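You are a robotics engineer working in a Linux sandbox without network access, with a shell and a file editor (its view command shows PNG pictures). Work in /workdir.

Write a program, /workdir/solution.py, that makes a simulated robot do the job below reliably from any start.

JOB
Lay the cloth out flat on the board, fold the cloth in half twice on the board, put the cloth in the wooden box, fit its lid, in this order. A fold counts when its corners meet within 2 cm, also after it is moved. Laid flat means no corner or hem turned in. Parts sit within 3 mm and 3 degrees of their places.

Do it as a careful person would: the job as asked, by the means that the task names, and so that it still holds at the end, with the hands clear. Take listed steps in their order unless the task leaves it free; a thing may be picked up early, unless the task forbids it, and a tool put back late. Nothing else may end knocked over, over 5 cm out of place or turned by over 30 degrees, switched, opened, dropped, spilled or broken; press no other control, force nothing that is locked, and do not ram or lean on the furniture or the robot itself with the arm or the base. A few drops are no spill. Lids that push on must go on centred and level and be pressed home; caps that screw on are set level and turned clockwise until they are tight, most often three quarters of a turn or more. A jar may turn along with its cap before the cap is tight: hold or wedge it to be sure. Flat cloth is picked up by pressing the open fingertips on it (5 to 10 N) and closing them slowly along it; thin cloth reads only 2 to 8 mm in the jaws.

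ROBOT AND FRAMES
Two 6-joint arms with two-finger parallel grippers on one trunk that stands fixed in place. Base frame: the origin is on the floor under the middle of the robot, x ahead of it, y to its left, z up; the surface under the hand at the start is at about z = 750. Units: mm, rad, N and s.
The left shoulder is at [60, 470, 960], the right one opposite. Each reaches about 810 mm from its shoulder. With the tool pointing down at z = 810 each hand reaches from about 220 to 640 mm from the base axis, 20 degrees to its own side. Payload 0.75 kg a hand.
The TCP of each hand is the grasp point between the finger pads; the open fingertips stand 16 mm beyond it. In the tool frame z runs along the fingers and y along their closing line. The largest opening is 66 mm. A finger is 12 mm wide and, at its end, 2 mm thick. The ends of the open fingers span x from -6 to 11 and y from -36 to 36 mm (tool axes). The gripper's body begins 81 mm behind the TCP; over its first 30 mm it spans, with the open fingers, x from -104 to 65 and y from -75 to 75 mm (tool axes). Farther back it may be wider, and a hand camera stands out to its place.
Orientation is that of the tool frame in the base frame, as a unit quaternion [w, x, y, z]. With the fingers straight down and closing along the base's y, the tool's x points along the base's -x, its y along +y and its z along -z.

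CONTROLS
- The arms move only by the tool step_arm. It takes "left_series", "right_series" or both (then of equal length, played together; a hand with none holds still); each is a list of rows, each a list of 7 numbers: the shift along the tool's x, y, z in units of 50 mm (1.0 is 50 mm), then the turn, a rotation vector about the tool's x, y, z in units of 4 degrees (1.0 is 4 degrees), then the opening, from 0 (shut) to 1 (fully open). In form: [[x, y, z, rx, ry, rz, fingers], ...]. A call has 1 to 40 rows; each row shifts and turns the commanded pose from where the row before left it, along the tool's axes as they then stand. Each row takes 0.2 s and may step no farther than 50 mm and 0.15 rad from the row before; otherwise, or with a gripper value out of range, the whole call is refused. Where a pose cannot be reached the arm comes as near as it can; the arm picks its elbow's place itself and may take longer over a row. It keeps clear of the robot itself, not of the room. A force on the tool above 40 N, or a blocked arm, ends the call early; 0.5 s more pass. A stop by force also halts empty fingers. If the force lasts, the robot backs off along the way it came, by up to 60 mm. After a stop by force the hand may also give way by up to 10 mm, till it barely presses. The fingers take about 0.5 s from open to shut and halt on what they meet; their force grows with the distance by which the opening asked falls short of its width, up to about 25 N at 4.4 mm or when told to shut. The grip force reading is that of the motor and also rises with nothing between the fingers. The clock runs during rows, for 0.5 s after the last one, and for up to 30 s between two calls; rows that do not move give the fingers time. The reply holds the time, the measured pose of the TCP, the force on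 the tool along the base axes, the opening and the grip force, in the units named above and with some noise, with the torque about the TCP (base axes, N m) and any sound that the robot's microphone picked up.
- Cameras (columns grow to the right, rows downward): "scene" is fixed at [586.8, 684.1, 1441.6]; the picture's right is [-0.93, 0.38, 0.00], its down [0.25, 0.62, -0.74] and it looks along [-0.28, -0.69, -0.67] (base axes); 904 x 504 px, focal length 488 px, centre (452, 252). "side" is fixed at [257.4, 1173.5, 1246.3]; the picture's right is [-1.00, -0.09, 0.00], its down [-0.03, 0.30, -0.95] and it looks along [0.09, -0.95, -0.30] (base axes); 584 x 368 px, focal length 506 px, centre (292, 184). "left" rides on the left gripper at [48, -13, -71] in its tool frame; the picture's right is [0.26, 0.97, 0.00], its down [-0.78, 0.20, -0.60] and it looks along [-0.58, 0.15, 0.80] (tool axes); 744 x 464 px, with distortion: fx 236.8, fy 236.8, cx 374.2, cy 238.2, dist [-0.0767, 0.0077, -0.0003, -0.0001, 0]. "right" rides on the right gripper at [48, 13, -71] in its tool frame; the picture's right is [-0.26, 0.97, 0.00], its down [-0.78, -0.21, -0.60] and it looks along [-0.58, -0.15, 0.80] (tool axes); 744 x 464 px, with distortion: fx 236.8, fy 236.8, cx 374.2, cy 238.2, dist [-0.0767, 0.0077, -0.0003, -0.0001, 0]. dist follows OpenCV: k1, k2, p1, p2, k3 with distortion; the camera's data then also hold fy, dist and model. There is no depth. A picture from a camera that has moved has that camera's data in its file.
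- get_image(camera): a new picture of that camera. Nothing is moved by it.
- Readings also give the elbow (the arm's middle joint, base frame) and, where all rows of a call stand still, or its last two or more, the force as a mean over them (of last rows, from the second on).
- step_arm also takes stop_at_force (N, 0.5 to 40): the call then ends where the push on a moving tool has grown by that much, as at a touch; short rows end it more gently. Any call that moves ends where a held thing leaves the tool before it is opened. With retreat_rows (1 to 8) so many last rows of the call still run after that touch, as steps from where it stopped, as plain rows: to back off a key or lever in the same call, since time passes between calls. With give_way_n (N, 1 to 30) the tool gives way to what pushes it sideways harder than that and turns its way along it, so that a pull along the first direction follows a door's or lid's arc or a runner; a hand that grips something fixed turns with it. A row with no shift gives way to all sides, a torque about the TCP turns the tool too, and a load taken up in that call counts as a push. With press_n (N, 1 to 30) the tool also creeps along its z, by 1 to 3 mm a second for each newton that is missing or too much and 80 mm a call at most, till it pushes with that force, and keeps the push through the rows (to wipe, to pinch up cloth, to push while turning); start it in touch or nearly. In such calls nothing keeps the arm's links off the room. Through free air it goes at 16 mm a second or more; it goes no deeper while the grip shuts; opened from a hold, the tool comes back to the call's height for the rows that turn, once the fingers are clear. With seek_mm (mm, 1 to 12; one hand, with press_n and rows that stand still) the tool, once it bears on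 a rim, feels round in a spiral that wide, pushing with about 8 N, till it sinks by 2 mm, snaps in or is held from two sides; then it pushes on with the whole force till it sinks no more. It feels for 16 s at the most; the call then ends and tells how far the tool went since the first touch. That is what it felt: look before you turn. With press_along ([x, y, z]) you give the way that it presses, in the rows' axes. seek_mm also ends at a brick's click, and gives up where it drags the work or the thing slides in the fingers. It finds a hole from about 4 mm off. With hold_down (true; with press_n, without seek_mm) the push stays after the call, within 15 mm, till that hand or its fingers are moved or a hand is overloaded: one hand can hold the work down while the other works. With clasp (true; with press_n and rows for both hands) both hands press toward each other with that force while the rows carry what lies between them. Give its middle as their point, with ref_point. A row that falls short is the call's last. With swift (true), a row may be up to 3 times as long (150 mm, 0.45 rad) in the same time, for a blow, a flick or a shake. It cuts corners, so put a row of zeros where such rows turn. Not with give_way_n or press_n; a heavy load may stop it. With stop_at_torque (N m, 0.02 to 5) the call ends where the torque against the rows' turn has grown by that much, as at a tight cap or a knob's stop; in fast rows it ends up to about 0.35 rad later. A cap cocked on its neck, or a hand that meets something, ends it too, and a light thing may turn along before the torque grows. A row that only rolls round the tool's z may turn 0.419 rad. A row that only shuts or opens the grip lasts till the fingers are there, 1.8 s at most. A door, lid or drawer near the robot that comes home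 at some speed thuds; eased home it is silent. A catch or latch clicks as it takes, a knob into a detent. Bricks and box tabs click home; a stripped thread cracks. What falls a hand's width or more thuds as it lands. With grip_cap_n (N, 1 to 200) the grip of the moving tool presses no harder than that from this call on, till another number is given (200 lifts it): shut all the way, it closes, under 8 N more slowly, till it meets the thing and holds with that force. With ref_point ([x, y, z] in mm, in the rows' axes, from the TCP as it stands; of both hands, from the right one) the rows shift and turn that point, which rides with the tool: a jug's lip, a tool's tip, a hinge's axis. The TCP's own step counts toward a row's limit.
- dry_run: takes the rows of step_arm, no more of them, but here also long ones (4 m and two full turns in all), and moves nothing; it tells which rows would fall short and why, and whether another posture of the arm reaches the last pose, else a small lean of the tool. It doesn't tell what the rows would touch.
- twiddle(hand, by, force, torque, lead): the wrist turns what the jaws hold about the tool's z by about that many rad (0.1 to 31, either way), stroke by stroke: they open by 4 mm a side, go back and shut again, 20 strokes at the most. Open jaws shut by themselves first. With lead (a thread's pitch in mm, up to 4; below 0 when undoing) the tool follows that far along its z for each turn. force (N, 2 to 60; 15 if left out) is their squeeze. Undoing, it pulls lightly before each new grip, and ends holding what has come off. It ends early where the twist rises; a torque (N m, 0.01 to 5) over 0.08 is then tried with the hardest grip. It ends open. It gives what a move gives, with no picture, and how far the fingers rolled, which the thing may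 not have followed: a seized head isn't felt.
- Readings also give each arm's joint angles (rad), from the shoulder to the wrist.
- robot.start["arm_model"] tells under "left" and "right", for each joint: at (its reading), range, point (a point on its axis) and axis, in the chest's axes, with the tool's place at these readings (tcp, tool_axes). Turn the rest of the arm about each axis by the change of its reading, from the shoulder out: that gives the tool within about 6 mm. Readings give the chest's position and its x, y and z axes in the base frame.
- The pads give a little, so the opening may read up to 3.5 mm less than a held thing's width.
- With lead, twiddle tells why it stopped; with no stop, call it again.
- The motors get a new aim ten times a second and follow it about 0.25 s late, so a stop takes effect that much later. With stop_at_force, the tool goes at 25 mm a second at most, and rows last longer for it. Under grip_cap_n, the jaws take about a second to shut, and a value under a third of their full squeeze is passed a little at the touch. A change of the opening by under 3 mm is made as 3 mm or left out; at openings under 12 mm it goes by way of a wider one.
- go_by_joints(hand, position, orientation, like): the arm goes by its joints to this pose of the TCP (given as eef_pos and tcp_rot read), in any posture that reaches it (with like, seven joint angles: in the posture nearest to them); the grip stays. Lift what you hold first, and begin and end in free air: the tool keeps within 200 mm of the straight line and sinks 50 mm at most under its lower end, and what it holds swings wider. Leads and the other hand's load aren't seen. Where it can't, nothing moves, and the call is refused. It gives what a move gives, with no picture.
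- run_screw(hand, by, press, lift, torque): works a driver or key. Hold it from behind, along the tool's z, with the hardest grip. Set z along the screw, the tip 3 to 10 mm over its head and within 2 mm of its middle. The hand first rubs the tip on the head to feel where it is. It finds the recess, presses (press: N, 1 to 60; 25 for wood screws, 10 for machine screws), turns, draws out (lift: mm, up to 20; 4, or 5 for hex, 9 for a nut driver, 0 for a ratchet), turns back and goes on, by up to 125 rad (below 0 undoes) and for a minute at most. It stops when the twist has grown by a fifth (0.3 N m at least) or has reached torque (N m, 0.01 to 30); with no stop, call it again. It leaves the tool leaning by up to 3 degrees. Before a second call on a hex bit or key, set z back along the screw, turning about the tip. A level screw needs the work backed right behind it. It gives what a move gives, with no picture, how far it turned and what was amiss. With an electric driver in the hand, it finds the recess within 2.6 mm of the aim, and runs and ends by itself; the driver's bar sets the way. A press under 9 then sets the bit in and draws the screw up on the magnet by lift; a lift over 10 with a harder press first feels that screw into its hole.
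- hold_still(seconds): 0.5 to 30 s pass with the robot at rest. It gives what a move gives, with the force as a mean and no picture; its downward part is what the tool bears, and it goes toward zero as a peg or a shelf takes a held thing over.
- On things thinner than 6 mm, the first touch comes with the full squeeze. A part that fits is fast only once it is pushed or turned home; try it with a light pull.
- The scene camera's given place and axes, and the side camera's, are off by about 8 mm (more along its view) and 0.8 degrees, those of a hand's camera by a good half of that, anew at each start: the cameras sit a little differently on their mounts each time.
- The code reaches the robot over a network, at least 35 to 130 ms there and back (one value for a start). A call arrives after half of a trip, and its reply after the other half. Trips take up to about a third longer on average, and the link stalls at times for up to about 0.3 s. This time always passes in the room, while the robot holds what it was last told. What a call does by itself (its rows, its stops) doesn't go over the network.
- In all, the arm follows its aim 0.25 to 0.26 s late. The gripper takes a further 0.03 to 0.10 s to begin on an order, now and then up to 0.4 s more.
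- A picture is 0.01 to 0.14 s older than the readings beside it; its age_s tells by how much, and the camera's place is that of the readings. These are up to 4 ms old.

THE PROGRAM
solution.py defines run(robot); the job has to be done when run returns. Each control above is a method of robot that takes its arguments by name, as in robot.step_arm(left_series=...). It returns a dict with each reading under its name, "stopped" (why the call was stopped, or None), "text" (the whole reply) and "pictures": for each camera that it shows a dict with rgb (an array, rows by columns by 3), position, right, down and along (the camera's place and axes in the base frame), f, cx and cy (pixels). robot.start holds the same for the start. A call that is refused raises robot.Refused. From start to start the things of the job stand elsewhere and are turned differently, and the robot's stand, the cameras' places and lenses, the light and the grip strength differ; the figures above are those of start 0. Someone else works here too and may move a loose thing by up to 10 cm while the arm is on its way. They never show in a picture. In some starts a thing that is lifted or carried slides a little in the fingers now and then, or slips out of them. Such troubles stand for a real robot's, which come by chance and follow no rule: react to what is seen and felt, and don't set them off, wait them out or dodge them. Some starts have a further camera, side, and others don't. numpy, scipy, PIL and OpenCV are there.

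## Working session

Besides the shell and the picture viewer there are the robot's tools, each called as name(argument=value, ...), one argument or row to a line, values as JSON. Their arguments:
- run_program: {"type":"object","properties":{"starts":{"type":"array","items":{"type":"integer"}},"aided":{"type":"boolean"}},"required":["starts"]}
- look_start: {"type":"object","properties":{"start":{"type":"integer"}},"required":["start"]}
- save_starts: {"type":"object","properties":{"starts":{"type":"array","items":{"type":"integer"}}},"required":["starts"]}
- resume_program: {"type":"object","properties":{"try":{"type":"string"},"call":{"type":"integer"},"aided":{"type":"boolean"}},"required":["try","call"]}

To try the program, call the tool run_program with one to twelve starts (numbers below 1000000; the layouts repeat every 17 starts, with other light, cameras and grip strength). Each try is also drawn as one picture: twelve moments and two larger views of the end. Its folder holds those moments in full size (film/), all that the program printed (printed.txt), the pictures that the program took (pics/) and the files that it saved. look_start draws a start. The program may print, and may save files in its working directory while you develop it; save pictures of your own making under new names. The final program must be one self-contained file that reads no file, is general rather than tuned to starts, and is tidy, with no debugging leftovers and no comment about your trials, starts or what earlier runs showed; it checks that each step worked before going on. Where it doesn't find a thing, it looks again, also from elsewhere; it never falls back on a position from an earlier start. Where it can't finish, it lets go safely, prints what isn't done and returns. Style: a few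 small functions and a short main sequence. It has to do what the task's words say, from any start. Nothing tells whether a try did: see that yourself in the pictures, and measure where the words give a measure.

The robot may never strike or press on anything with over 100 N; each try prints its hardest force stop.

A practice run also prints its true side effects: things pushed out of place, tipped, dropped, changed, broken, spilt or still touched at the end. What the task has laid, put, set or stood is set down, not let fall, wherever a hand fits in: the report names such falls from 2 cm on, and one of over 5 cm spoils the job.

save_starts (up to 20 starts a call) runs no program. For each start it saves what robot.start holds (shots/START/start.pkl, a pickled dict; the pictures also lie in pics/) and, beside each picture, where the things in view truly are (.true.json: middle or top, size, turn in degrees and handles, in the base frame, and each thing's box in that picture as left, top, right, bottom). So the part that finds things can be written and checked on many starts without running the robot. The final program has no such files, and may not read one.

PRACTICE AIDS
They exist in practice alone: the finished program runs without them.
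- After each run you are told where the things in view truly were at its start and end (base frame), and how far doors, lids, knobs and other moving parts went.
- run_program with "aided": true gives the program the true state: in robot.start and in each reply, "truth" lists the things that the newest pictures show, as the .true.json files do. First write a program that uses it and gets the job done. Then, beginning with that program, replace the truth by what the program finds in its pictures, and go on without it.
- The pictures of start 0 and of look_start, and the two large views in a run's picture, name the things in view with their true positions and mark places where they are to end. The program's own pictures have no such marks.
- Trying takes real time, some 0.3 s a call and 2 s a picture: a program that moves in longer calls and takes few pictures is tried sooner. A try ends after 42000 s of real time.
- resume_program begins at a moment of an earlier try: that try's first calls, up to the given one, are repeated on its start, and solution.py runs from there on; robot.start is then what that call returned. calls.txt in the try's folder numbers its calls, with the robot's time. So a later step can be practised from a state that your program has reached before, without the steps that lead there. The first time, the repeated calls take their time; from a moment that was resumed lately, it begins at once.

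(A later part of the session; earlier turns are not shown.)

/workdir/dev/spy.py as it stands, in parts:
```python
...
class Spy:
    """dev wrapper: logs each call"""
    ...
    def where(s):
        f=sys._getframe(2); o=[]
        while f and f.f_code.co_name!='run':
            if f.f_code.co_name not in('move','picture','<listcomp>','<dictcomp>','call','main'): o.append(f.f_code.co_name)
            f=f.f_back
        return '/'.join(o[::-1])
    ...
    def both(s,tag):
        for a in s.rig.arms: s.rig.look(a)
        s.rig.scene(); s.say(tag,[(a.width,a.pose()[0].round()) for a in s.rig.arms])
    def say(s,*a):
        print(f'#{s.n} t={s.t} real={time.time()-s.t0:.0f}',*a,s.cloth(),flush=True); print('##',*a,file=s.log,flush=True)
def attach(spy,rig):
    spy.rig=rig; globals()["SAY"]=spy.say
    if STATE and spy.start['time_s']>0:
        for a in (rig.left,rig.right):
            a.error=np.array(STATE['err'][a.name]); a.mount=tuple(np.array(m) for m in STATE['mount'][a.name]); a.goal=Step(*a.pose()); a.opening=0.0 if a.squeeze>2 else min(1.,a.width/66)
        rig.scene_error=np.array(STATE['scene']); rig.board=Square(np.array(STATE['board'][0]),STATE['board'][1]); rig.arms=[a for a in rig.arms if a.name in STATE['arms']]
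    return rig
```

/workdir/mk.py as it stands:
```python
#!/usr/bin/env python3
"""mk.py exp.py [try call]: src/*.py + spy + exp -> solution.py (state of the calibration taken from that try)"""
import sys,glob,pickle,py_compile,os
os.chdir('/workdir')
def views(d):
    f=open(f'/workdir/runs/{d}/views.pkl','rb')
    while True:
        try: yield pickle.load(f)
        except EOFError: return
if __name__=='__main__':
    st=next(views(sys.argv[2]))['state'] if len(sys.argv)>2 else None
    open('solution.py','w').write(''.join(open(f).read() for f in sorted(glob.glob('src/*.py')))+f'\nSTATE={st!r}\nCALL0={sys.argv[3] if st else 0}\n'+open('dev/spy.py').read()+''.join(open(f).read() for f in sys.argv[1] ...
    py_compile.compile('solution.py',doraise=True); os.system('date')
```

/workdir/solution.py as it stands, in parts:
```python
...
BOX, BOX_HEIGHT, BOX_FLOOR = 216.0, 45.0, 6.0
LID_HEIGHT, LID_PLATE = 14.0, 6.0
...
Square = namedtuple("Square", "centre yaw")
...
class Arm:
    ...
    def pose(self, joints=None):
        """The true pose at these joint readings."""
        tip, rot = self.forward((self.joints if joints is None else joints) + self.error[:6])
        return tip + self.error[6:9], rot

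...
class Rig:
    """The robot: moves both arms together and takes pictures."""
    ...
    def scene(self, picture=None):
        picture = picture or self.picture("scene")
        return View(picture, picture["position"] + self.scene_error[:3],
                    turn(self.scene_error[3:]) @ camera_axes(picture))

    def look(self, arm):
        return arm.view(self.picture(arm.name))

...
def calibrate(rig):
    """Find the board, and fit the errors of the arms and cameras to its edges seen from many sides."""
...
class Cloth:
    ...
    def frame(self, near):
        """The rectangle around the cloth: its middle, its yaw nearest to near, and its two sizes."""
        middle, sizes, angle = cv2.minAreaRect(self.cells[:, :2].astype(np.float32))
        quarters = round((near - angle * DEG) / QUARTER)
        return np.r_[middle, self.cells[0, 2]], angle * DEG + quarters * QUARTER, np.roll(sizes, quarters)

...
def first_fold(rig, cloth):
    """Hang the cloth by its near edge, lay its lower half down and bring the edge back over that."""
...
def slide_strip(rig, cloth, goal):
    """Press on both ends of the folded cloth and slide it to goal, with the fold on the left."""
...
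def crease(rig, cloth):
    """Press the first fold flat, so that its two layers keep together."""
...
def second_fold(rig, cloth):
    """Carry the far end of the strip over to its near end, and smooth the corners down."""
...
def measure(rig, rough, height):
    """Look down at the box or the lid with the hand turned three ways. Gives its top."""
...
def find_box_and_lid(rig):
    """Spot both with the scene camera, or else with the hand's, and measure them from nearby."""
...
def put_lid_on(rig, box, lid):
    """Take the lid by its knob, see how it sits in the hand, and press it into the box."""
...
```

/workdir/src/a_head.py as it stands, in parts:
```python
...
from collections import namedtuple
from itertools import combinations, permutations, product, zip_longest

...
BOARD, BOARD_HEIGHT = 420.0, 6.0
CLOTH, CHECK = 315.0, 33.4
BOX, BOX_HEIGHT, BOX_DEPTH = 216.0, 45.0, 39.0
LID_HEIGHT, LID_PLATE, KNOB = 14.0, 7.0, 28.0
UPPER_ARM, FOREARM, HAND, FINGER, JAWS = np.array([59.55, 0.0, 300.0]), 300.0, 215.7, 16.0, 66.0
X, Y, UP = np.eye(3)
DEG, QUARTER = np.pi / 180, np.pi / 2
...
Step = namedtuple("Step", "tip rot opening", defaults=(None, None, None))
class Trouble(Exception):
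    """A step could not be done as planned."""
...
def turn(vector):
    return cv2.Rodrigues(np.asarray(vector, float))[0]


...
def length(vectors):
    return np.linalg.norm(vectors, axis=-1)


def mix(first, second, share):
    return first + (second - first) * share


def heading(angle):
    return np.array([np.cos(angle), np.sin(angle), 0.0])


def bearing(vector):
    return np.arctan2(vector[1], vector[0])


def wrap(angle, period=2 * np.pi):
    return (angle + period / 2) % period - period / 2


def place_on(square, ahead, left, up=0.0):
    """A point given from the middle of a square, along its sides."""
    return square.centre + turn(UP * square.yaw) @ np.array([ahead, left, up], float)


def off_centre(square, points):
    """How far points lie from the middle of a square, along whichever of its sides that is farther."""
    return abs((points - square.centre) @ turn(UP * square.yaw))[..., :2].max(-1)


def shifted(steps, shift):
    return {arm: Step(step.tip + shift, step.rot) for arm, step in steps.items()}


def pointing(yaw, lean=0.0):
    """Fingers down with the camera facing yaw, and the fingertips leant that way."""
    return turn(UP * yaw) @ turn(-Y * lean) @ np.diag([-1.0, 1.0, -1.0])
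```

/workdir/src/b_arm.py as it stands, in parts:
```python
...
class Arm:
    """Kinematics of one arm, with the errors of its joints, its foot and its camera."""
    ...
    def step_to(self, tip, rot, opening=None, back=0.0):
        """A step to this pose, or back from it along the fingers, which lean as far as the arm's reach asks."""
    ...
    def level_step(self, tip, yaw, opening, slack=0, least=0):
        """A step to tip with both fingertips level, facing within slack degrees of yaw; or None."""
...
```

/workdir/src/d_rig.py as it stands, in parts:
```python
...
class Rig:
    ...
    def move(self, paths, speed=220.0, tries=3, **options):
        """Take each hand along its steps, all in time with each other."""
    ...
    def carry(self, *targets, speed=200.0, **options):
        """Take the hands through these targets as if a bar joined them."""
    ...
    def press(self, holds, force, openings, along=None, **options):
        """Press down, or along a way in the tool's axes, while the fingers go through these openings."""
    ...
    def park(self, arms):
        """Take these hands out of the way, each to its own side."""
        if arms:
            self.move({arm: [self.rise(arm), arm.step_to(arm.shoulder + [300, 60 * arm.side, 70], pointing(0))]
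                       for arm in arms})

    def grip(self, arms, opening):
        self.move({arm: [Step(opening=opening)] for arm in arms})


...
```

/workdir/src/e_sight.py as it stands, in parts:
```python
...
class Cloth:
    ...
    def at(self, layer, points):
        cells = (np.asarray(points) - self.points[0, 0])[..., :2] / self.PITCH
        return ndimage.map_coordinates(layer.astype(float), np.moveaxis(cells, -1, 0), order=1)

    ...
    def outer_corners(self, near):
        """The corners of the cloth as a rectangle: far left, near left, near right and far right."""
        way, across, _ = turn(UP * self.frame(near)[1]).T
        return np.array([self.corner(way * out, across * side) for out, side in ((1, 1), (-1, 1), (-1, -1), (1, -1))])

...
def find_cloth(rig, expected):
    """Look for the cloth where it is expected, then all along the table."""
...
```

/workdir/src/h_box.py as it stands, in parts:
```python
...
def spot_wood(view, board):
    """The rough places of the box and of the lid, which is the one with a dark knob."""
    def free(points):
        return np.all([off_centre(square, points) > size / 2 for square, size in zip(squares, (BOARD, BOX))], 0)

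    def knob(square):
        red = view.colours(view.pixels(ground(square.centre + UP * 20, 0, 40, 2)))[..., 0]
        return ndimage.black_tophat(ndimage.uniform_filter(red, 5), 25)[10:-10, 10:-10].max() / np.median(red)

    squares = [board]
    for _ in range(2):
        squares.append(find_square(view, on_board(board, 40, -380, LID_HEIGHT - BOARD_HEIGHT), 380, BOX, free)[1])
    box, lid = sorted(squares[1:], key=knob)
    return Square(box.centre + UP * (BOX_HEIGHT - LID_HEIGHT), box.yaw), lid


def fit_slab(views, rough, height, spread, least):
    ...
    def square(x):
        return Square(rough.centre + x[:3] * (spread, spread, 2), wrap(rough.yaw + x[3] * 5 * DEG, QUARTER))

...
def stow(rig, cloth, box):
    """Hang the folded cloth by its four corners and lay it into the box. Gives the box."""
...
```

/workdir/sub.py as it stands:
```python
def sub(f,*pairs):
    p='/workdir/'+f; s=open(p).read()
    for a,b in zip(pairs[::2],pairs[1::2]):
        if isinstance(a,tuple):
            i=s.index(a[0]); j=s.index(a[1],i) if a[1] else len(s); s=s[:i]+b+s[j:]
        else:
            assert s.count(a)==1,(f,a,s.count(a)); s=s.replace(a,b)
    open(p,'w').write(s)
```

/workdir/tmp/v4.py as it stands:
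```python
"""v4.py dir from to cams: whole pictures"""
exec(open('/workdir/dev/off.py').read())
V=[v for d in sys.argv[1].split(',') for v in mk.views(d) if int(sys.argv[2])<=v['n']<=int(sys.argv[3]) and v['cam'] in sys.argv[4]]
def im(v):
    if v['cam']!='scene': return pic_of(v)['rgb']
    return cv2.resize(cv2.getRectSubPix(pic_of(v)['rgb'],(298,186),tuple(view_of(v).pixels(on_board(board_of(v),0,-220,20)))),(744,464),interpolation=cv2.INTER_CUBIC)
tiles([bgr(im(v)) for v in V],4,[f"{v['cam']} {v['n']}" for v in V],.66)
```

```bash
cd /workdir && python3 - <<'E'
from sub import sub
sub('src/h_box.py','wrap(rough.yaw + x[3] * 5 * DEG, QUARTER))','wrap(rough.yaw, QUARTER) + x[3] * 5 * DEG)')
E
cp src/f_cloth.py dev/old_fcloth.py
cat > src/f_cloth.py <<'E'
# ---------------------------------------------------------------- spreading the cloth

def work_place(rig, ahead=28, aside=28):
    """A place at most so far from the middle of the board, drawn toward where both hands reach best."""
    toward = (np.array([410.0, 0, 0]) - rig.board.centre) @ turn(UP * rig.board.yaw)
    return place_on(rig.board, np.clip(toward[0], -ahead, ahead), np.clip(toward[1], -aside, aside))


def apart(holds):
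    """Whether two hands at these poses keep off each other."""
    (first, first_rot, _), (second, second_rot, _) = holds.values()
    way = heading(bearing(second - first))
    body = np.vstack([Arm.BODY, [(side * 45, 0, -HAND) for side in (1, -1)]])
    return (body @ first_rot.T @ way).max() - (body @ second_rot.T @ way).min() + 20 < length(second - first)


def pinch(rig, holds, force):
    """Press the open fingertips down and close them slowly on the cloth."""
    if not all(holds.values()):
        raise Trouble("the cloth is out of reach")
    rig.park([arm for arm in rig.arms if arm not in holds])
    rig.move({arm: [arm.step_to(hold.tip + UP * 110, *hold[1:])] for arm, hold in holds.items()})
    for tilt in (0, 1.5 * DEG, -1.5 * DEG):
        rig.move({arm: [Step(hold.tip + UP * up, hold.rot @ turn(X * tilt)) for up in (50, 20, 7)]
                  for arm, hold in holds.items()}, 130)
        rig.press(holds, force, [1.0] * 8)
        widest = max(hold.opening for hold in holds.values())
        stopped = rig.press(holds, force, [*np.arange(widest - .06, .17, -.06), 0.0, 0.0], grip_cap_n=22)
        for squeeze in (23, 24):
            if stopped or min(arm.squeeze for arm in holds) < 12:
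                stopped = rig.press(holds, min(force, 8), [0.0] * 3, grip_cap_n=squeeze)
        holds = {arm: hold for arm, hold in holds.items() if not arm.holding}
        if not holds:
            return
        rig.move({arm: [arm.step_to(arm.goal.tip + UP * 30, hold.rot), Step(opening=hold.opening)]
                  for arm, hold in holds.items()})
    raise Trouble("the fingers did not catch the cloth")


def let_go(rig):
    """Lower cloth that hangs in the hands to the board, and open them."""
    loaded = {arm: arm.goal for arm in rig.arms if arm.holding and arm.goal.tip[2] > rig.board.centre[2] + 40}
    if loaded:
        rig.park([arm for arm in rig.arms if arm not in loaded])
        shift = work_place(rig) - np.mean([step.tip for step in loaded.values()], 0)
        rig.carry(*(shifted(loaded, shift + UP * up) for up in (200, 20)))
    rig.grip(rig.arms, 1.0)


def fetch(rig, place):
    """Bring the cloth from a place on the right back to the board."""
    holds = {rig.right: rig.right.level_step(place, bearing(place - rig.right.shoulder), .7, 40)}
    pinch(rig, holds, 8)
    rig.carry(shifted(holds, UP * 350))
    let_go(rig)
    return work_place(rig)


def lay_down(rig, ends, way, drop):
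    """Trail the hanging cloth onto the board along way, till the hands are at ends."""
    path = [shifted(ends, (UP * up - way * back) * drop)
            for back, up in ((1.25, 1.15), (1.18, 1.0), (.8, .86), (.45, .66), (.15, .36), (0, 0))]
    rig.carry(path[0])
    rig.carry(*path[1:], speed=160)
    rig.press(path[-1], 3, np.linspace(.2, .56, 4))


def shake_out(rig, cloth, corners):
    """Hang the cloth from the left hand and lay it down lengthwise. Gives where it then lies."""
    for corner in corners:
        tip = corner.place + heading(corner.inward) * 30
        if hold := rig.left.level_step(tip, bearing(tip - rig.left.shoulder), .55, 30):
            break
    else:
        return fetch(rig, cloth.cells[length(cloth.cells - work_place(rig)).argsort()[len(cloth.cells) // 10]])
    end = Step(np.array([350.0, 290.0, rig.board.centre[2] + 10]), pointing(-45 * DEG))
    pinch(rig, {rig.left: hold}, 8)
    rig.carry({rig.left: Step(tip + UP * 330, hold.rot)})
    lay_down(rig, {rig.left: end}, Y, 365)
    return end.tip - Y * 150


def pair_rating(first, second):
    """Corners far apart are good to hold, and those at the two ends of one hem are best."""
    span, way = length(second.place - first.place), bearing(second.place - first.place)
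    turns = np.array([wrap(first.inward - way), -wrap(second.inward - way - np.pi)])
    askew = min(abs(turns - side * QUARTER / 2).max() for side in (1, -1))
    hem = np.clip(1.5 - askew / (30 * DEG), 0, 1) * (220 < span < CLOTH + 15)
    return (first.score + second.score) * (1 + .5 * hem) + min(span, 280) / 280


def corner_hold(arm, cloth, corner, other):
    """A pose to take a corner: astride it where it is clearly the cloth's own, else just inside it."""
    tip = corner.place + heading(corner.inward) * 35
    if length(other.place - corner.place) > CLOTH + 15 and corner.score > other.score:
        # Held off its diagonal, the cloth's two other corners come to lie apart.
        hems = [heading(corner.inward + side * QUARTER / 2) for side in (1, -1)]
        tip = tip + 55 * max(hems, key=lambda hem: cloth.at(
            cloth.mask, mix(corner.place, tip, .3) + np.outer(np.arange(0, 110, 5), hem)).sum())
    elif corner.score > OWN_CORNER:
        for facing in (corner.inward, corner.inward + np.pi):
            if hold := arm.level_step(corner.place + heading(corner.inward) * 23, facing, 1.0, 20):
                return hold
    return arm.level_step(tip, bearing(other.place - tip), .55, 90)


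def corner_holds(rig, cloth, corners):
    """Poses of both hands at the best pair of corners that they reach, or None."""
    for pair in sorted(combinations(corners, 2), key=lambda pair: -pair_rating(*pair))[:8]:
        for left, right in sorted(permutations(pair), key=lambda order: order[1].place[1]):
            if left.place[1] > right.place[1] - 80:
                holds = {rig.left: corner_hold(rig.left, cloth, left, right),
                         rig.right: corner_hold(rig.right, cloth, right, left)}
                if all(holds.values()) and apart(holds):
                    return holds
    return None


def stretch_out(rig, cloth, holds):
    """Hang the cloth between both hands, draw it taut and lay it on the board. Gives where it then lies."""
    left, right = (hold.tip for hold in holds.values())
    swing = wrap(rig.board.yaw + QUARTER - bearing(left - right))
    way = heading(rig.board.yaw) * np.sign(np.cross(left - right, cloth.cells.mean(0) - right)[2])
    yaws = {arm: bearing(hold.rot[:, 1]) - QUARTER + swing for arm, hold in holds.items()}
    across, place = heading(rig.board.yaw + QUARTER), work_place(rig)
    pinch(rig, holds, 7)
    rig.carry(shifted(holds, UP * 150),
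              {arm: Step(place + across * arm.side * (length(left - right) / 2 - 5) + UP * 320,
                         pointing(rig.board.yaw - arm.side * QUARTER, 12 * DEG)) for arm in holds})
    rig.press(holds, 2, [0.0] * 3, along=turn(Y * 12 * DEG) @ X)
    span = min(length(rig.left.goal.tip - rig.right.goal.tip) - 6, 380)
    SAY('span', int(length(left - right)), int(span), [arm.width for arm in holds], [h.opening for h in holds.values()], int(way[0] > 0))
    ends = {arm: place + way * min(span / 2, 138) + across * arm.side * span / 2 + UP * 10 for arm in holds}
    ends = {arm: arm.level_step(tip, yaws[arm], 0.0, 40) or Step(tip, pointing(yaws[arm])) for arm, tip in ends.items()}
    lay_down(rig, ends, way, np.interp(span, (300, 380), (285, 190)))
    return place


def lies_flat(cloth, board):
    """Whether the cloth is a full square with four sharp corners, all on the board."""
    corners = cloth.outer_corners(board.yaw)
    sides = length(corners - np.roll(corners, 1, 0))
    blunt = max(length(cloth.cells - corner).min() for corner in corners)
    SAY('flat?', round(cloth.share, 2), sides.round(), round(blunt, 1), int(off_centre(board, corners).max()), [round(float(c.score), 2) for c in cloth.corners()[:5]])
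    return cloth.share > .93 and sides.min() > CLOTH - 13 and blunt < 7 and off_centre(board, corners).max() < BOARD / 2 - 6


def spread(rig):
    """Shake and stretch the cloth till it lies flat on the board."""
    place = place_on(rig.board, 0, 200)
    for count in range(1, 21):
        cloth = find_cloth(rig, place)
        if lies_flat(cloth, rig.board) and count > 1:
            return cloth
        corners, place = cloth.corners(), cloth.cells.mean(0)
        holds = count % 7 and np.ptp(cloth.cells, axis=0).max() > 240 and corner_holds(rig, cloth, corners[:7])
        with recovering(rig):
            place = stretch_out(rig, cloth, holds) if holds else shake_out(rig, cloth, corners)
    raise Trouble("the cloth does not come to lie flat")


@contextmanager
def recovering(rig):
    """Report trouble, let go safely and carry on."""
    try:
        yield
    except (Trouble, rig.robot.Refused) as trouble:
        SAY('TROUBLE', [arm.width for arm in rig.arms])
        print(trouble)
        with suppress(Trouble, rig.robot.Refused):
            let_go(rig)


E
sed -i 's/on_board(/place_on(/g' src/*.py tmp/v4.py
python3 - <<'E'
from sub import sub
sub('src/a_head.py','from itertools','from contextlib import contextmanager, suppress\nfrom itertools','CLOTH, CHECK = 315.0, 33.4','CLOTH, CHECK, OWN_CORNER = 315.0, 33.4, .7',', JAWS = np',' = np',', 16.0, 66.0',', 16.0')
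E
for s in 0 2 5 8 10 14; do grep -h share runs/016_start$s/printed.txt | sed -e 's/real=[0-9]* //; s/ \[\[.*open=/ o/; s/, /,/g; s/  */ /g' | cut -c1-150; done
```

```text
#21 t=27.9 0 share 0.21 sides [ 38. 85. 180. 119.] [(0.54,0,46),(0.52,0,20),(0.35,1,2),(0.3,2,120),(0.25,2,51),(0.24,2,86)] o0.23 top=820.0
#34 t=61.6 1 share 0.28 sides [216. 93. 208. 115.] [(0.69,0,5),(0.67,2,1),(0.56,3,8),(0.56,0,39),(0.45,1,71),(0.34,2,104)] o0.29 top=812.0
#54 t=99.1 2 share 0.28 sides [242. 205. 234. 136.] [(0.62,0,88),(0.49,2,6),(0.42,3,77),(0.4,1,23),(0.37,0,4),(0.24,3,35)] o0.32 top=799.0
#71 t=131.8 3 share 0.3 sides [249. 216. 151. 91.] [(0.59,0,117),(0.42,3,15),(0.4,2,2),(0.3,1,26),(0.3,3,76),(0.21,0,3)] o0.33 top=794.0
#91 t=168.2 4 share 0.29 sides [269. 105. 225. 185.] [(0.94,0,34),(0.81,0,50),(0.67,3,3),(0.26,2,107),(0.26,3,56),(0.25,2,61)] o0.34 top=802.0
#111 t=204.5 5 share 0.53 sides [274. 81. 196. 298.] [(0.81,3,5),(0.66,0,64),(0.51,2,2),(0.48,1,70),(0.44,0,5),(0.22,3,117)] o0.55 top=790.0
#21 t=25.9 0 share 0.18 sides [ 38. 83. 201. 137.] [(0.53,1,7),(0.35,0,41),(0.34,2,31),(0.23,0,20),(0.17,1,98),(0.17,1,62)] o0.22 top=821.0
#37 t=72.6 1 share 0.34 sides [215. 43. 148. 115.] [(0.75,3,1),(0.66,2,37),(0.32,0,92),(0.28,1,74),(0.22,1,83),(0.21,0,51)] o0.35 top=797.0
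#57 t=109.6 2 share 0.43 sides [294. 101. 149. 289.] [(0.61,0,4),(0.49,2,20),(0.44,0,64),(0.43,3,1),(0.26,0,45),(0.26,0,103)] o0.44 top=791.0
#74 t=138.6 3 share 0.97 sides [317. 308. 303. 309.] [(0.92,0,1),(0.76,1,2),(0.62,3,4),(0.45,2,7),(0.19,3,128),(0.15,2,108)] o0.96 top=754.0
#95 t=174.9 4 share 0.99 sides [313. 307. 304. 315.] [(0.86,1,5),(0.86,0,1),(0.76,2,2),(0.68,3,2)] o0.99 top=750.0
#112 t=202.9 5 share 0.93 sides [308. 300. 277. 316.] [(0.97,0,2),(0.74,2,3),(0.66,3,1),(0.41,1,2)] o0.93 top=761.0
#21 t=28.3 0 share 0.23 sides [ 44. 77. 200. 146.] [(0.51,0,46),(0.45,1,4),(0.31,3,70),(0.28,2,41),(0.23,1,101),(0.22,3,3)] o0.24 top=790.0
#34 t=65.4 1 share 0.27 sides [105. 119. 161. 173.] [(0.58,0,26),(0.46,2,2),(0.42,2,74),(0.41,0,98),(0.17,2,73),(0.15,3,77)] o0.29 top=801.0
#57 t=105.2 2 share 0.33 sides [219. 179. 291. 166.] [(0.86,1,6),(0.72,2,2),(0.39,0,22),(0.32,2,80),(0.27,3,103),(0.26,3,54)] o0.36 top=805.0
#77 t=141.0 3 share 0.93 sides [309. 273. 297. 306.] [(0.92,0,4),(0.8,3,2),(0.58,2,3),(0.5,1,3),(0.17,1,59),(0.16,1,71)] o0.91 top=768.0
#97 t=181.7 4 share 0.98 sides [306. 307. 313. 302.] [(0.88,0,5),(0.83,1,1),(0.78,3,1),(0.67,2,5),(0.16,3,53),(0.15,3,54)] o0.96 top=755.0
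#120 t=224.1 5 share 0.98 sides [300. 300. 303. 312.] [(0.78,2,2),(0.78,3,1),(0.68,0,9),(0.48,1,4),(0.21,1,49),(0.21,1,62)] o0.97 top=761.0
#21 t=26.3 0 share 0.21 sides [ 55. 80. 200. 132.] [(0.47,2,31),(0.43,0,50),(0.42,2,89),(0.35,3,18),(0.33,0,22),(0.33,1,30)] o0.23 top=791.0
#30 t=46.9 1 share 0.21 sides [ 55. 80. 205. 147.] [(0.4,0,46),(0.4,2,29),(0.38,0,25),(0.32,2,97),(0.24,1,90)] o0.24 top=791.0
#45 t=86.6 2 share 0.23 sides [153. 123. 219. 168.] [(0.69,2,66),(0.46,2,15),(0.36,1,4),(0.32,0,78),(0.26,0,43),(0.25,0,4)] o0.25 top=787.0
#65 t=122.6 3 share 0.36 sides [200. 251. 282. 133.] [(0.78,1,2),(0.43,2,12),(0.29,0,46),(0.26,2,99),(0.24,0,35),(0.23,0,3)] o0.38 top=795.0
#85 t=158.0 4 share 0.9 sides [316. 308. 284. 277.] [(0.86,0,0),(0.85,2,12),(0.72,3,1),(0.71,1,1),(0.16,2,55),(0.16,2,90)] o0.9 top=762.0
#102 t=194.3 5 share 0.68 sides [219. 310. 305. 185.] [(0.9,2,15),(0.77,0,6),(0.75,1,2),(0.58,3,119),(0.35,2,64),(0.19,3,74)] o0.67 top=762.0grep: runs/016_start10/printed.txt: No such file or directory
grep: runs/016_start14/printed.txt: No such file or directory
```

```bash
cd /workdir && cat > src/i_main.py <<'E'
# ---------------------------------------------------------------- the job

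def check_fold(rig, place, sizes):
    """Look at the folded cloth and make sure that it has these sizes."""
    cloth = find_cloth(rig, place)
    SAY('check', cloth.frame(rig.board.yaw)[0][:2].round(), cloth.frame(rig.board.yaw)[2].round(), round(cloth.share, 2))
    if abs(cloth.frame(rig.board.yaw)[2] - sizes).max() > 25:
        raise Trouble("the fold is not true")
    return cloth


def fold_twice(rig, cloth):
    """Fold the flat cloth to a strip, turn that to point away from the robot and fold it again."""
    first_fold(rig, cloth)
    cloth = check_fold(rig, work_place(rig), (CLOTH / 2, CLOTH))
    place = work_place(rig, 38, 115) - X * 18
    for _ in range(3):
        slide_strip(rig, cloth, place)
        cloth = check_fold(rig, place, (CLOTH, CLOTH / 2))
        if length(cloth.frame(0)[0] - place) < 15:
            break
    crease(rig, cloth)
    second_fold(rig, check_fold(rig, place, (CLOTH, CLOTH / 2)))
    return check_fold(rig, place - X * 65, (CLOTH / 2, CLOTH / 2))


def pack_cloth(rig):
    for _ in range(2):
        with recovering(rig):
            cloth = fold_twice(rig, spread(rig))
            return stow(rig, cloth, find_box_and_lid(rig)[0])
    raise Trouble("the cloth could not be folded and put away")


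def close_box(rig):
    for _ in range(2):
        with recovering(rig):
            box, lid = find_box_and_lid(rig)
            rise = put_lid_on(rig, box, lid)
            return measure(rig, Square(box.centre + UP * LID_PLATE, box.yaw), BOX_HEIGHT + LID_PLATE)
    raise Trouble("the lid is not on")


def main(rig):
    calibrate(rig)
    pack_cloth(rig)
    close_box(rig)
    rig.park(rig.arms)
E
cat > dev/e20.py <<'E'
def run(robot):
    spy=Spy(robot); rig=attach(spy,Rig(spy))
    try: main(rig)
    except Exception: import traceback; spy.say(traceback.format_exc()[-700:])
    print(' '*3000)
E
python3 - <<'E'
from sub import sub
sub('dev/spy.py',"        s.rig.scene(); s.say(tag,[(a.width,a.pose()[0].round()) for a in s.rig.arms])","        s.rig.scene(); s.say(tag,[(a.width,a.pose()[0].round()) for a in A])","        for a in s.rig.arms: s.rig.look(a)","        A=[a for a in s.rig.arms if a.pose()[0][1]<500]\n        for a in A: s.rig.look(a)",
"'call','main')","'call','main','pack_cloth','fold_twice','close_box')")
E
./mk.py dev/e20.py && python3 -m pyflakes solution.py 2>/dev/null | head
```

```text
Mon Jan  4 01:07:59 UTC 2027
```

run_program(
  starts=[2],
  aided=true,
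)

```text
start 2: the program ran to its end; ended at 309 s after 166 calls; force stops 1, the hardest at 40 N; side effects: none; picture: runs/044_start2/film.png
truly, at the start (base frame, mm): cloth middle [427.0, 351.0, 755.0], its own corners [[405.0, 417.0, 734.0], [342.0, 364.0, 741.0], [535.0, 308.0, 734.0], [442.0, 409.0, 734.0]], 22% lying open; board top [421.0, -32.0, 739.0], turned -91.0 degrees; cloth box top [324.0, -381.0, 739.0], turned -91.0 degrees; wooden lid middle [600.0, -383.0, 755.0], turned -117.0 degrees; wooden box middle [324.0, -381.0, 755.0], turned -91.0 degrees
truly, at the end (base frame, mm): cloth middle [628.0, 0.0, 753.0], its own corners [[675.0, 110.0, 735.0], [633.0, 173.0, 754.0], [664.0, -67.0, 734.0], [673.0, -162.0, 734.0]], 27% lying open; board top [421.0, -32.0, 739.0], turned -91.0 degrees; cloth box top [324.0, -381.0, 739.0], turned -91.0 degrees; wooden lid middle [600.0, -383.0, 755.0], turned -117.0 degrees
```

```bash
cd /workdir; ./pp 044_start2
```

```text
#27 t=31.4 flat? 0.17 [202. 65. 172. 122] 17.3 460 [0.55,0.29,0.27,0.27,0.22] [[405,417,734],[342,364,741],[535,308,734],[442,409,734]] o0.22 ^821.0
#41 t=74.2 flat? 0.56 [340. 125. 353. 130] 35.4 335 [0.73,0.67,0.51,0.42,0.27] [[297,100,740],[309,306,734],[364,146,745],[351,-88,742]] o0.56 ^772.0
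#61 t=121.4 TROUBLE [2.7,36.1] [[297,102,740],[330,305,733],[364,149,743],[354,-84,742]] o0.52 ^773.0
the fingers did not catch the cloth
#69 t=129.0 flat? 0.55 [332. 53. 359. 135] 22.9 333 [0.75,0.56,0.4,0.34,0.32] [[297,101,740],[298,304,734],[363,149,744],[354,-84,742]] o0.55 ^770.0
#89 t=178.4 TROUBLE [2.7,36.1] [[299,102,740],[317,304,733],[363,153,744],[369,-74,741]] o0.51 ^772.0
the fingers did not catch the cloth
#94 t=183.4 flat? 0.54 [360. 61. 357. 119] 38.5 337 [0.77,0.73,0.41,0.28,0.27] [[299,102,740],[286,304,734],[363,153,744],[369,-74,741]] o0.54 ^770.0
#114 t=226.3 span 306 297 [11.4,1.9] [1,0.55] 0 [[399,-13,822],[414,160,1041],[422,-35,888],[393,-236,1036]] o0.18 ^1077.0
#124 t=248.5 flat? 0.51 [267. 278. 174. 219] 39.6 238 [0.89,0.62,0.28,0.28,0.21] [[470,-15,740],[242,159,740],[399,-37,740],[321,-193,747]] o0.51 ^777.0
#132 t=268.2 span 244 240 [2.3,1.9] [0.55,0.55] 0 [[413,76,890],[421,142,951],[399,-105,865],[463,-114,982]] o0.15 ^1074.0
#141 t=278.8 TROUBLE [2.3,2.3] [[670,82,927],[651,133,986],[646,-99,886],[690,-121,996]] o0.16 ^1103.0
a hand fell short
#156 t=297.2 TROUBLE [66.1,65.7] [[675,110,735],[633,173,754],[664,-67,734],[673,-162,734]] o0.27 ^789.0
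stopped in row 13 (left hand): the arm was blocked; the commanded pose is now the measured one
#163 t=306.3 TROUBLE [66.1,65.7] [[675,110,735],[633,173,754],[664,-67,734],[673,-162,734]] o0.27 ^789.0
stopped in row 11 (left hand): the arm was blocked; the commanded pose is now the measured one
#166 t=309.1 Traceback (most recent call last):
 File "solution.py",line 1090,in run
 try: main(rig)
 ~~~~^^^^^
 File "solution.py",line 1019,in main
 pack_cloth(rig)
 ~~~~~~~~~~^^^^^
 File "solution.py",line 1005,in pack_cloth
 raise Trouble("the cloth could not be folded and put away")
<run_path>.Trouble: the cloth could not be folded and put away
 [[675,110,735],[633,173,754],[664,-67,734],[673,-162,734]] o0.27 ^789.0
```

```bash
cd /workdir && ./lg 044_start2 42 47 | cut -c1-200; ./lg 044_start2 133 166 | grep -v -A2 -e pic | grep -v '^--' | cut -c1-260 | grep -v "e=\[0. 0. 0.\]" | head -60
```

```text
42 spread/stretch_out/pinch t=78.7 
 l [332.1 291.8 852.3] e=[2.1 -1.2 3.6] F=[1.2, 0.1, 2.9] w=35.7 g=0.0
 r [311.9 -12.3 850. ] e=[0.8 1.8 1.2] F=[1.3, 2.0, 2.7] w=36.1 g=0.0
43 spread/stretch_out/pinch t=80.9 
 l [332.4 291.3 747. ] e=[2.4 -1.7 1.2] F=[2.5, -0.5, 2.9] w=35.7 g=0.1
 r [311.3 -13.6 746.5] e=[0.2 0.5 0.8] F=[-1.2, -2.7, 2.1] w=36.1 g=0.0
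44 spread/stretch_out/pinch/press t=83.1 
 l [333.1 291. 732.8] e=[3.1 -2. -13. ] F=[-1.0, 2.7, 19.6] w=36.5 g=1.5
 r [312.4 -12.1 739.7] e=[1.3 2. -6.1] F=[-4.1, -6.3, 9.6] w=36.5 g=0.4
45 spread/stretch_out/pinch/press t=91.3 
 l [331.5 290.3 732.7] e=[-1.6 -0.7 -0.1] F=[-1.9, 0.8, 11.6] w=2.7 g=22.6
 r [311.6 -10.3 739.9] e=[-0.8 1.8 0.2] F=[-2.3, -2.1, 9.8] w=0.0 g=8.6
46 spread/stretch_out/pinch/press t=92.5 
 l [332.3 289.8 733. ] e=[0.8 -0.5 0.3] F=[-1.2, 0.1, 9.0] w=2.7 g=23.5
 r [311.6 -10.3 739.9] e=[0. 0. 0.] F=[-1.6, -2.5, 9.4] w=0.0 g=8.1
47 spread/stretch_out/pinch/press t=93.7 
 l [332.3 289.8 733. ] e=[0. 0. 0.] F=[-1.7, -0.3, 10.0] w=2.7 g=22.2
 r [311.6 -10.3 739.9] e=[0. 0. 0.] F=[-2.4, -2.3, 10.1] w=0.0 g=8.8
133 go_by_joints spread/stretch_out/lay_down/carry/anchor t=269.1 
 l [413.9 120.1 1052.2] e=[0.8 0.2 -0. ] F=[1.2, -1.3, -0.5] w=2.3 g=21.5
134 go_by_joints spread/stretch_out/lay_down/carry/anchor t=269.8 
 r [409.1 -127.4 1051.5] e=[1. -1.1 -0.9] F=[5.1, 4.5, 3.6] w=1.9 g=27.6
135 spread/stretch_out/lay_down/carry t=272.8 
 l [574.7 113.4 1070.7] e=[-73.6 1.7 -3.8] F=[0.5, -0.5, 0.6] w=2.3 g=21.5
 r [586.6 -129.6 1070.6] e=[-57.1 -1.2 -3.9] F=[-5.4, -3.0, -3.1] w=1.9 g=28.1
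 TEXT left hand out of reach, approached as far as the arm can: row 9 (row 9: the arm is stretched; short by 19.0 mm and 0.07 rad)
136 go_by_joints spread/stretch_out/lay_down/carry/anchor t=273.7 
 l [575.7 112.7 1061.4] e=[1. -0.7 -9.3] F=[0.2, -0.1, -4.0] w=2.3 g=21.9
137 go_by_joints spread/stretch_out/lay_down/carry/anchor t=274.5 
 r [586.7 -130.6 1069.2] e=[0.1 -0.9 -1.4] F=[-0.7, -1.1, -2.4] w=1.9 g=27.9
138 spread/stretch_out/lay_down/carry t=275.9 
 l [646.1 113.1 1090.5] e=[-2.2 1.4 16. ] F=[7.4, -4.4, 6.5] w=2.3 g=22.0
 r [642.5 -130. 1072.5] e=[-1.2 -1.5 -1.9] F=[15.7, 8.5, 4.7] w=2.3 g=27.8
139 go_by_joints spread/stretch_out/lay_down/carry/anchor t=277.0 
 l [644.4 115.1 1100.4] e=[-1.8 2. 9.9] F=[5.8, -3.2, 5.8] w=2.3 g=21.8
140 go_by_joints spread/stretch_out/lay_down/carry/anchor t=277.8 
 r [643. -130.3 1073.3] e=[0.5 -0.3 0.8] F=[2.7, 2.5, 0.0] w=2.3 g=27.5
141 spread/stretch_out/lay_down/carry t=278.8 
 l [647.5 112. 1090.3] e=[-0.9 0.3 15.8] F=[7.0, -5.2, 6.8] w=2.3 g=21.6
 r [643.2 -128.6 1073.5] e=[-0.5 -0.2 -1. ] F=[-13.5, -7.0, -6.3] w=2.3 g=27.8
## TROUBLE [2.3, 2.3]
142 go_by_joints spread/__exit__/recovering/let_go/carry/anchor t=280.0 
 l [645.5 113.6 1100. ] e=[-2. 1.6 9.7] F=[7.5, -4.5, 7.0] w=2.3 g=21.7
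143 go_by_joints spread/__exit__/recovering/let_go/carry/anchor t=280.8 
 r [643.2 -128.6 1075.4] e=[-0. 0. 1.8] F=[-10.3, -5.4, -5.3] w=2.3 g=27.7
144 spread/__exit__/recovering/let_go/carry t=281.8 
 l [641.4 106.3 1099.4] e=[229.3 -10.2 334.3] F=[5.4, -3.5, 3.3] w=2.3 g=21.4
 r [625.4 -124.2 1058.1] e=[217.6 -0.1 309.8] F=[16.4, 8.3, 4.8] w=2.3 g=28.3
 TEXT left hand out of reach, approached as far as the arm can: row 2 (row 2: joint 3 at its end (1 is at the shoulder); short by 9.0 mm and 0.0 rad)
145 go_by_joints spread/__exit__/recovering/let_go/carry/anchor t=283.0 
 l [639.2 107.8 1108.7] e=[-2.2 1.5 9.3] F=[7.5, -4.6, 7.0] w=2.3 g=21.4
146 go_by_joints spread/__exit__/recovering/let_go/carry/anchor t=283.8 
 r [625.9 -124.7 1055.9] e=[0.5 -0.4 -2.3] F=[5.7, 4.0, 1.2] w=2.3 g=27.8
147 spread/__exit__/recovering/let_go/carry t=284.9 
 l [638.2 101.3 1103. ] e=[226.2 -15.2 337.8] F=[5.8, -3.1, 3.9] w=2.3 g=21.4
 r [611.4 -124.6 1045.6] e=[203.6 -0.5 297.2] F=[14.7, 8.1, 3.6] w=2.3 g=27.9
 TEXT left hand out of reach, approached as far as the arm can: row 2 (row 2: joint 3 at its end (1 is at the shoulder); short by 9.0 mm and 0.0 rad)
148 go_by_joints spread/__exit__/recovering/let_go/carry/anchor t=286.0 
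 l [640.4 100. 1093. ] e=[2.2 -1.3 -10. ] F=[-1.4, 0.1, -5.5] w=2.3 g=21.8
149 go_by_joints spread/__exit__/recovering/let_go/carry/anchor t=286.8 
 r [611.6 -125.3 1045.1] e=[0.2 -0.7 -0.4] F=[-1.4, -0.5, -0.7] w=2.3 g=28.1
150 spread/__exit__/recovering/let_go/carry t=287.9 
 l [633.9 96.8 1104.6] e=[221.9 -19.7 339.5] F=[7.1, -4.5, 6.4] w=2.3 g=21.8
 r [603.7 -126.4 1041.8] e=[195.9 -2.3 293.5] F=[13.3, 7.7, 2.9] w=2.3 g=28.3
 TEXT left hand out of reach, approached as far as the arm can: row 2 (row 2: joint 3 at its end (1 is at the shoulder); short by 9.0 mm and 0.0 rad)
151 go_by_joints spread/find_cloth/survey/anchor t=289.0 
 l [633.7 97.1 1106.2] e=[-0.3 0.3 1.5] F=[2.4, -1.6, 2.5] w=2.3 g=21.0
152 go_by_joints spread/find_cloth/survey/anchor t=289.8 
 r [603.5 -126.9 1040.5] e=[-0.2 -0.5 -1.4] F=[6.1, 2.9, 2.5] w=2.3 g=27.5
153 spread/find_cloth/survey t=291.5 
 l [605. 90.9 1112.2] e=[290.3 -78.8 3.5] F=[5.9, -3.9, 6.5] w=12.9 g=0.1
 r [550.1 -133.2 1051. ] e=[235.4 77.1 -57.8] F=[10.2, 5.8, 2.4] w=13.3 g=0.1
 TEXT left hand out of reach, approached as far as the arm can: row 3 (row 3: joint 3 at its end (1 is at the shoulder); short by 29.0 mm and 0.07 rad)
154 go_by_joints spread/find_cloth/survey/anchor t=292.7 
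 l [606.3 90.2 1104.7] e=[1.3 -0.8 -7.5] F=[2.4, -1.1, -1.6] w=12.9 g=0.0
155 go_by_joints spread/find_cloth/survey/anchor t=293.5 
 r [549.4 -133.5 1050.5] e=[-0.6 -0.3 -0.5] F=[-1.4, 0.3, -1.1] w=13.3 g=0.0
156 spread/find_cloth/survey t=297.2 stopped in row 13 (left hand): the arm was blocked; the commanded pose is now the measured one
```

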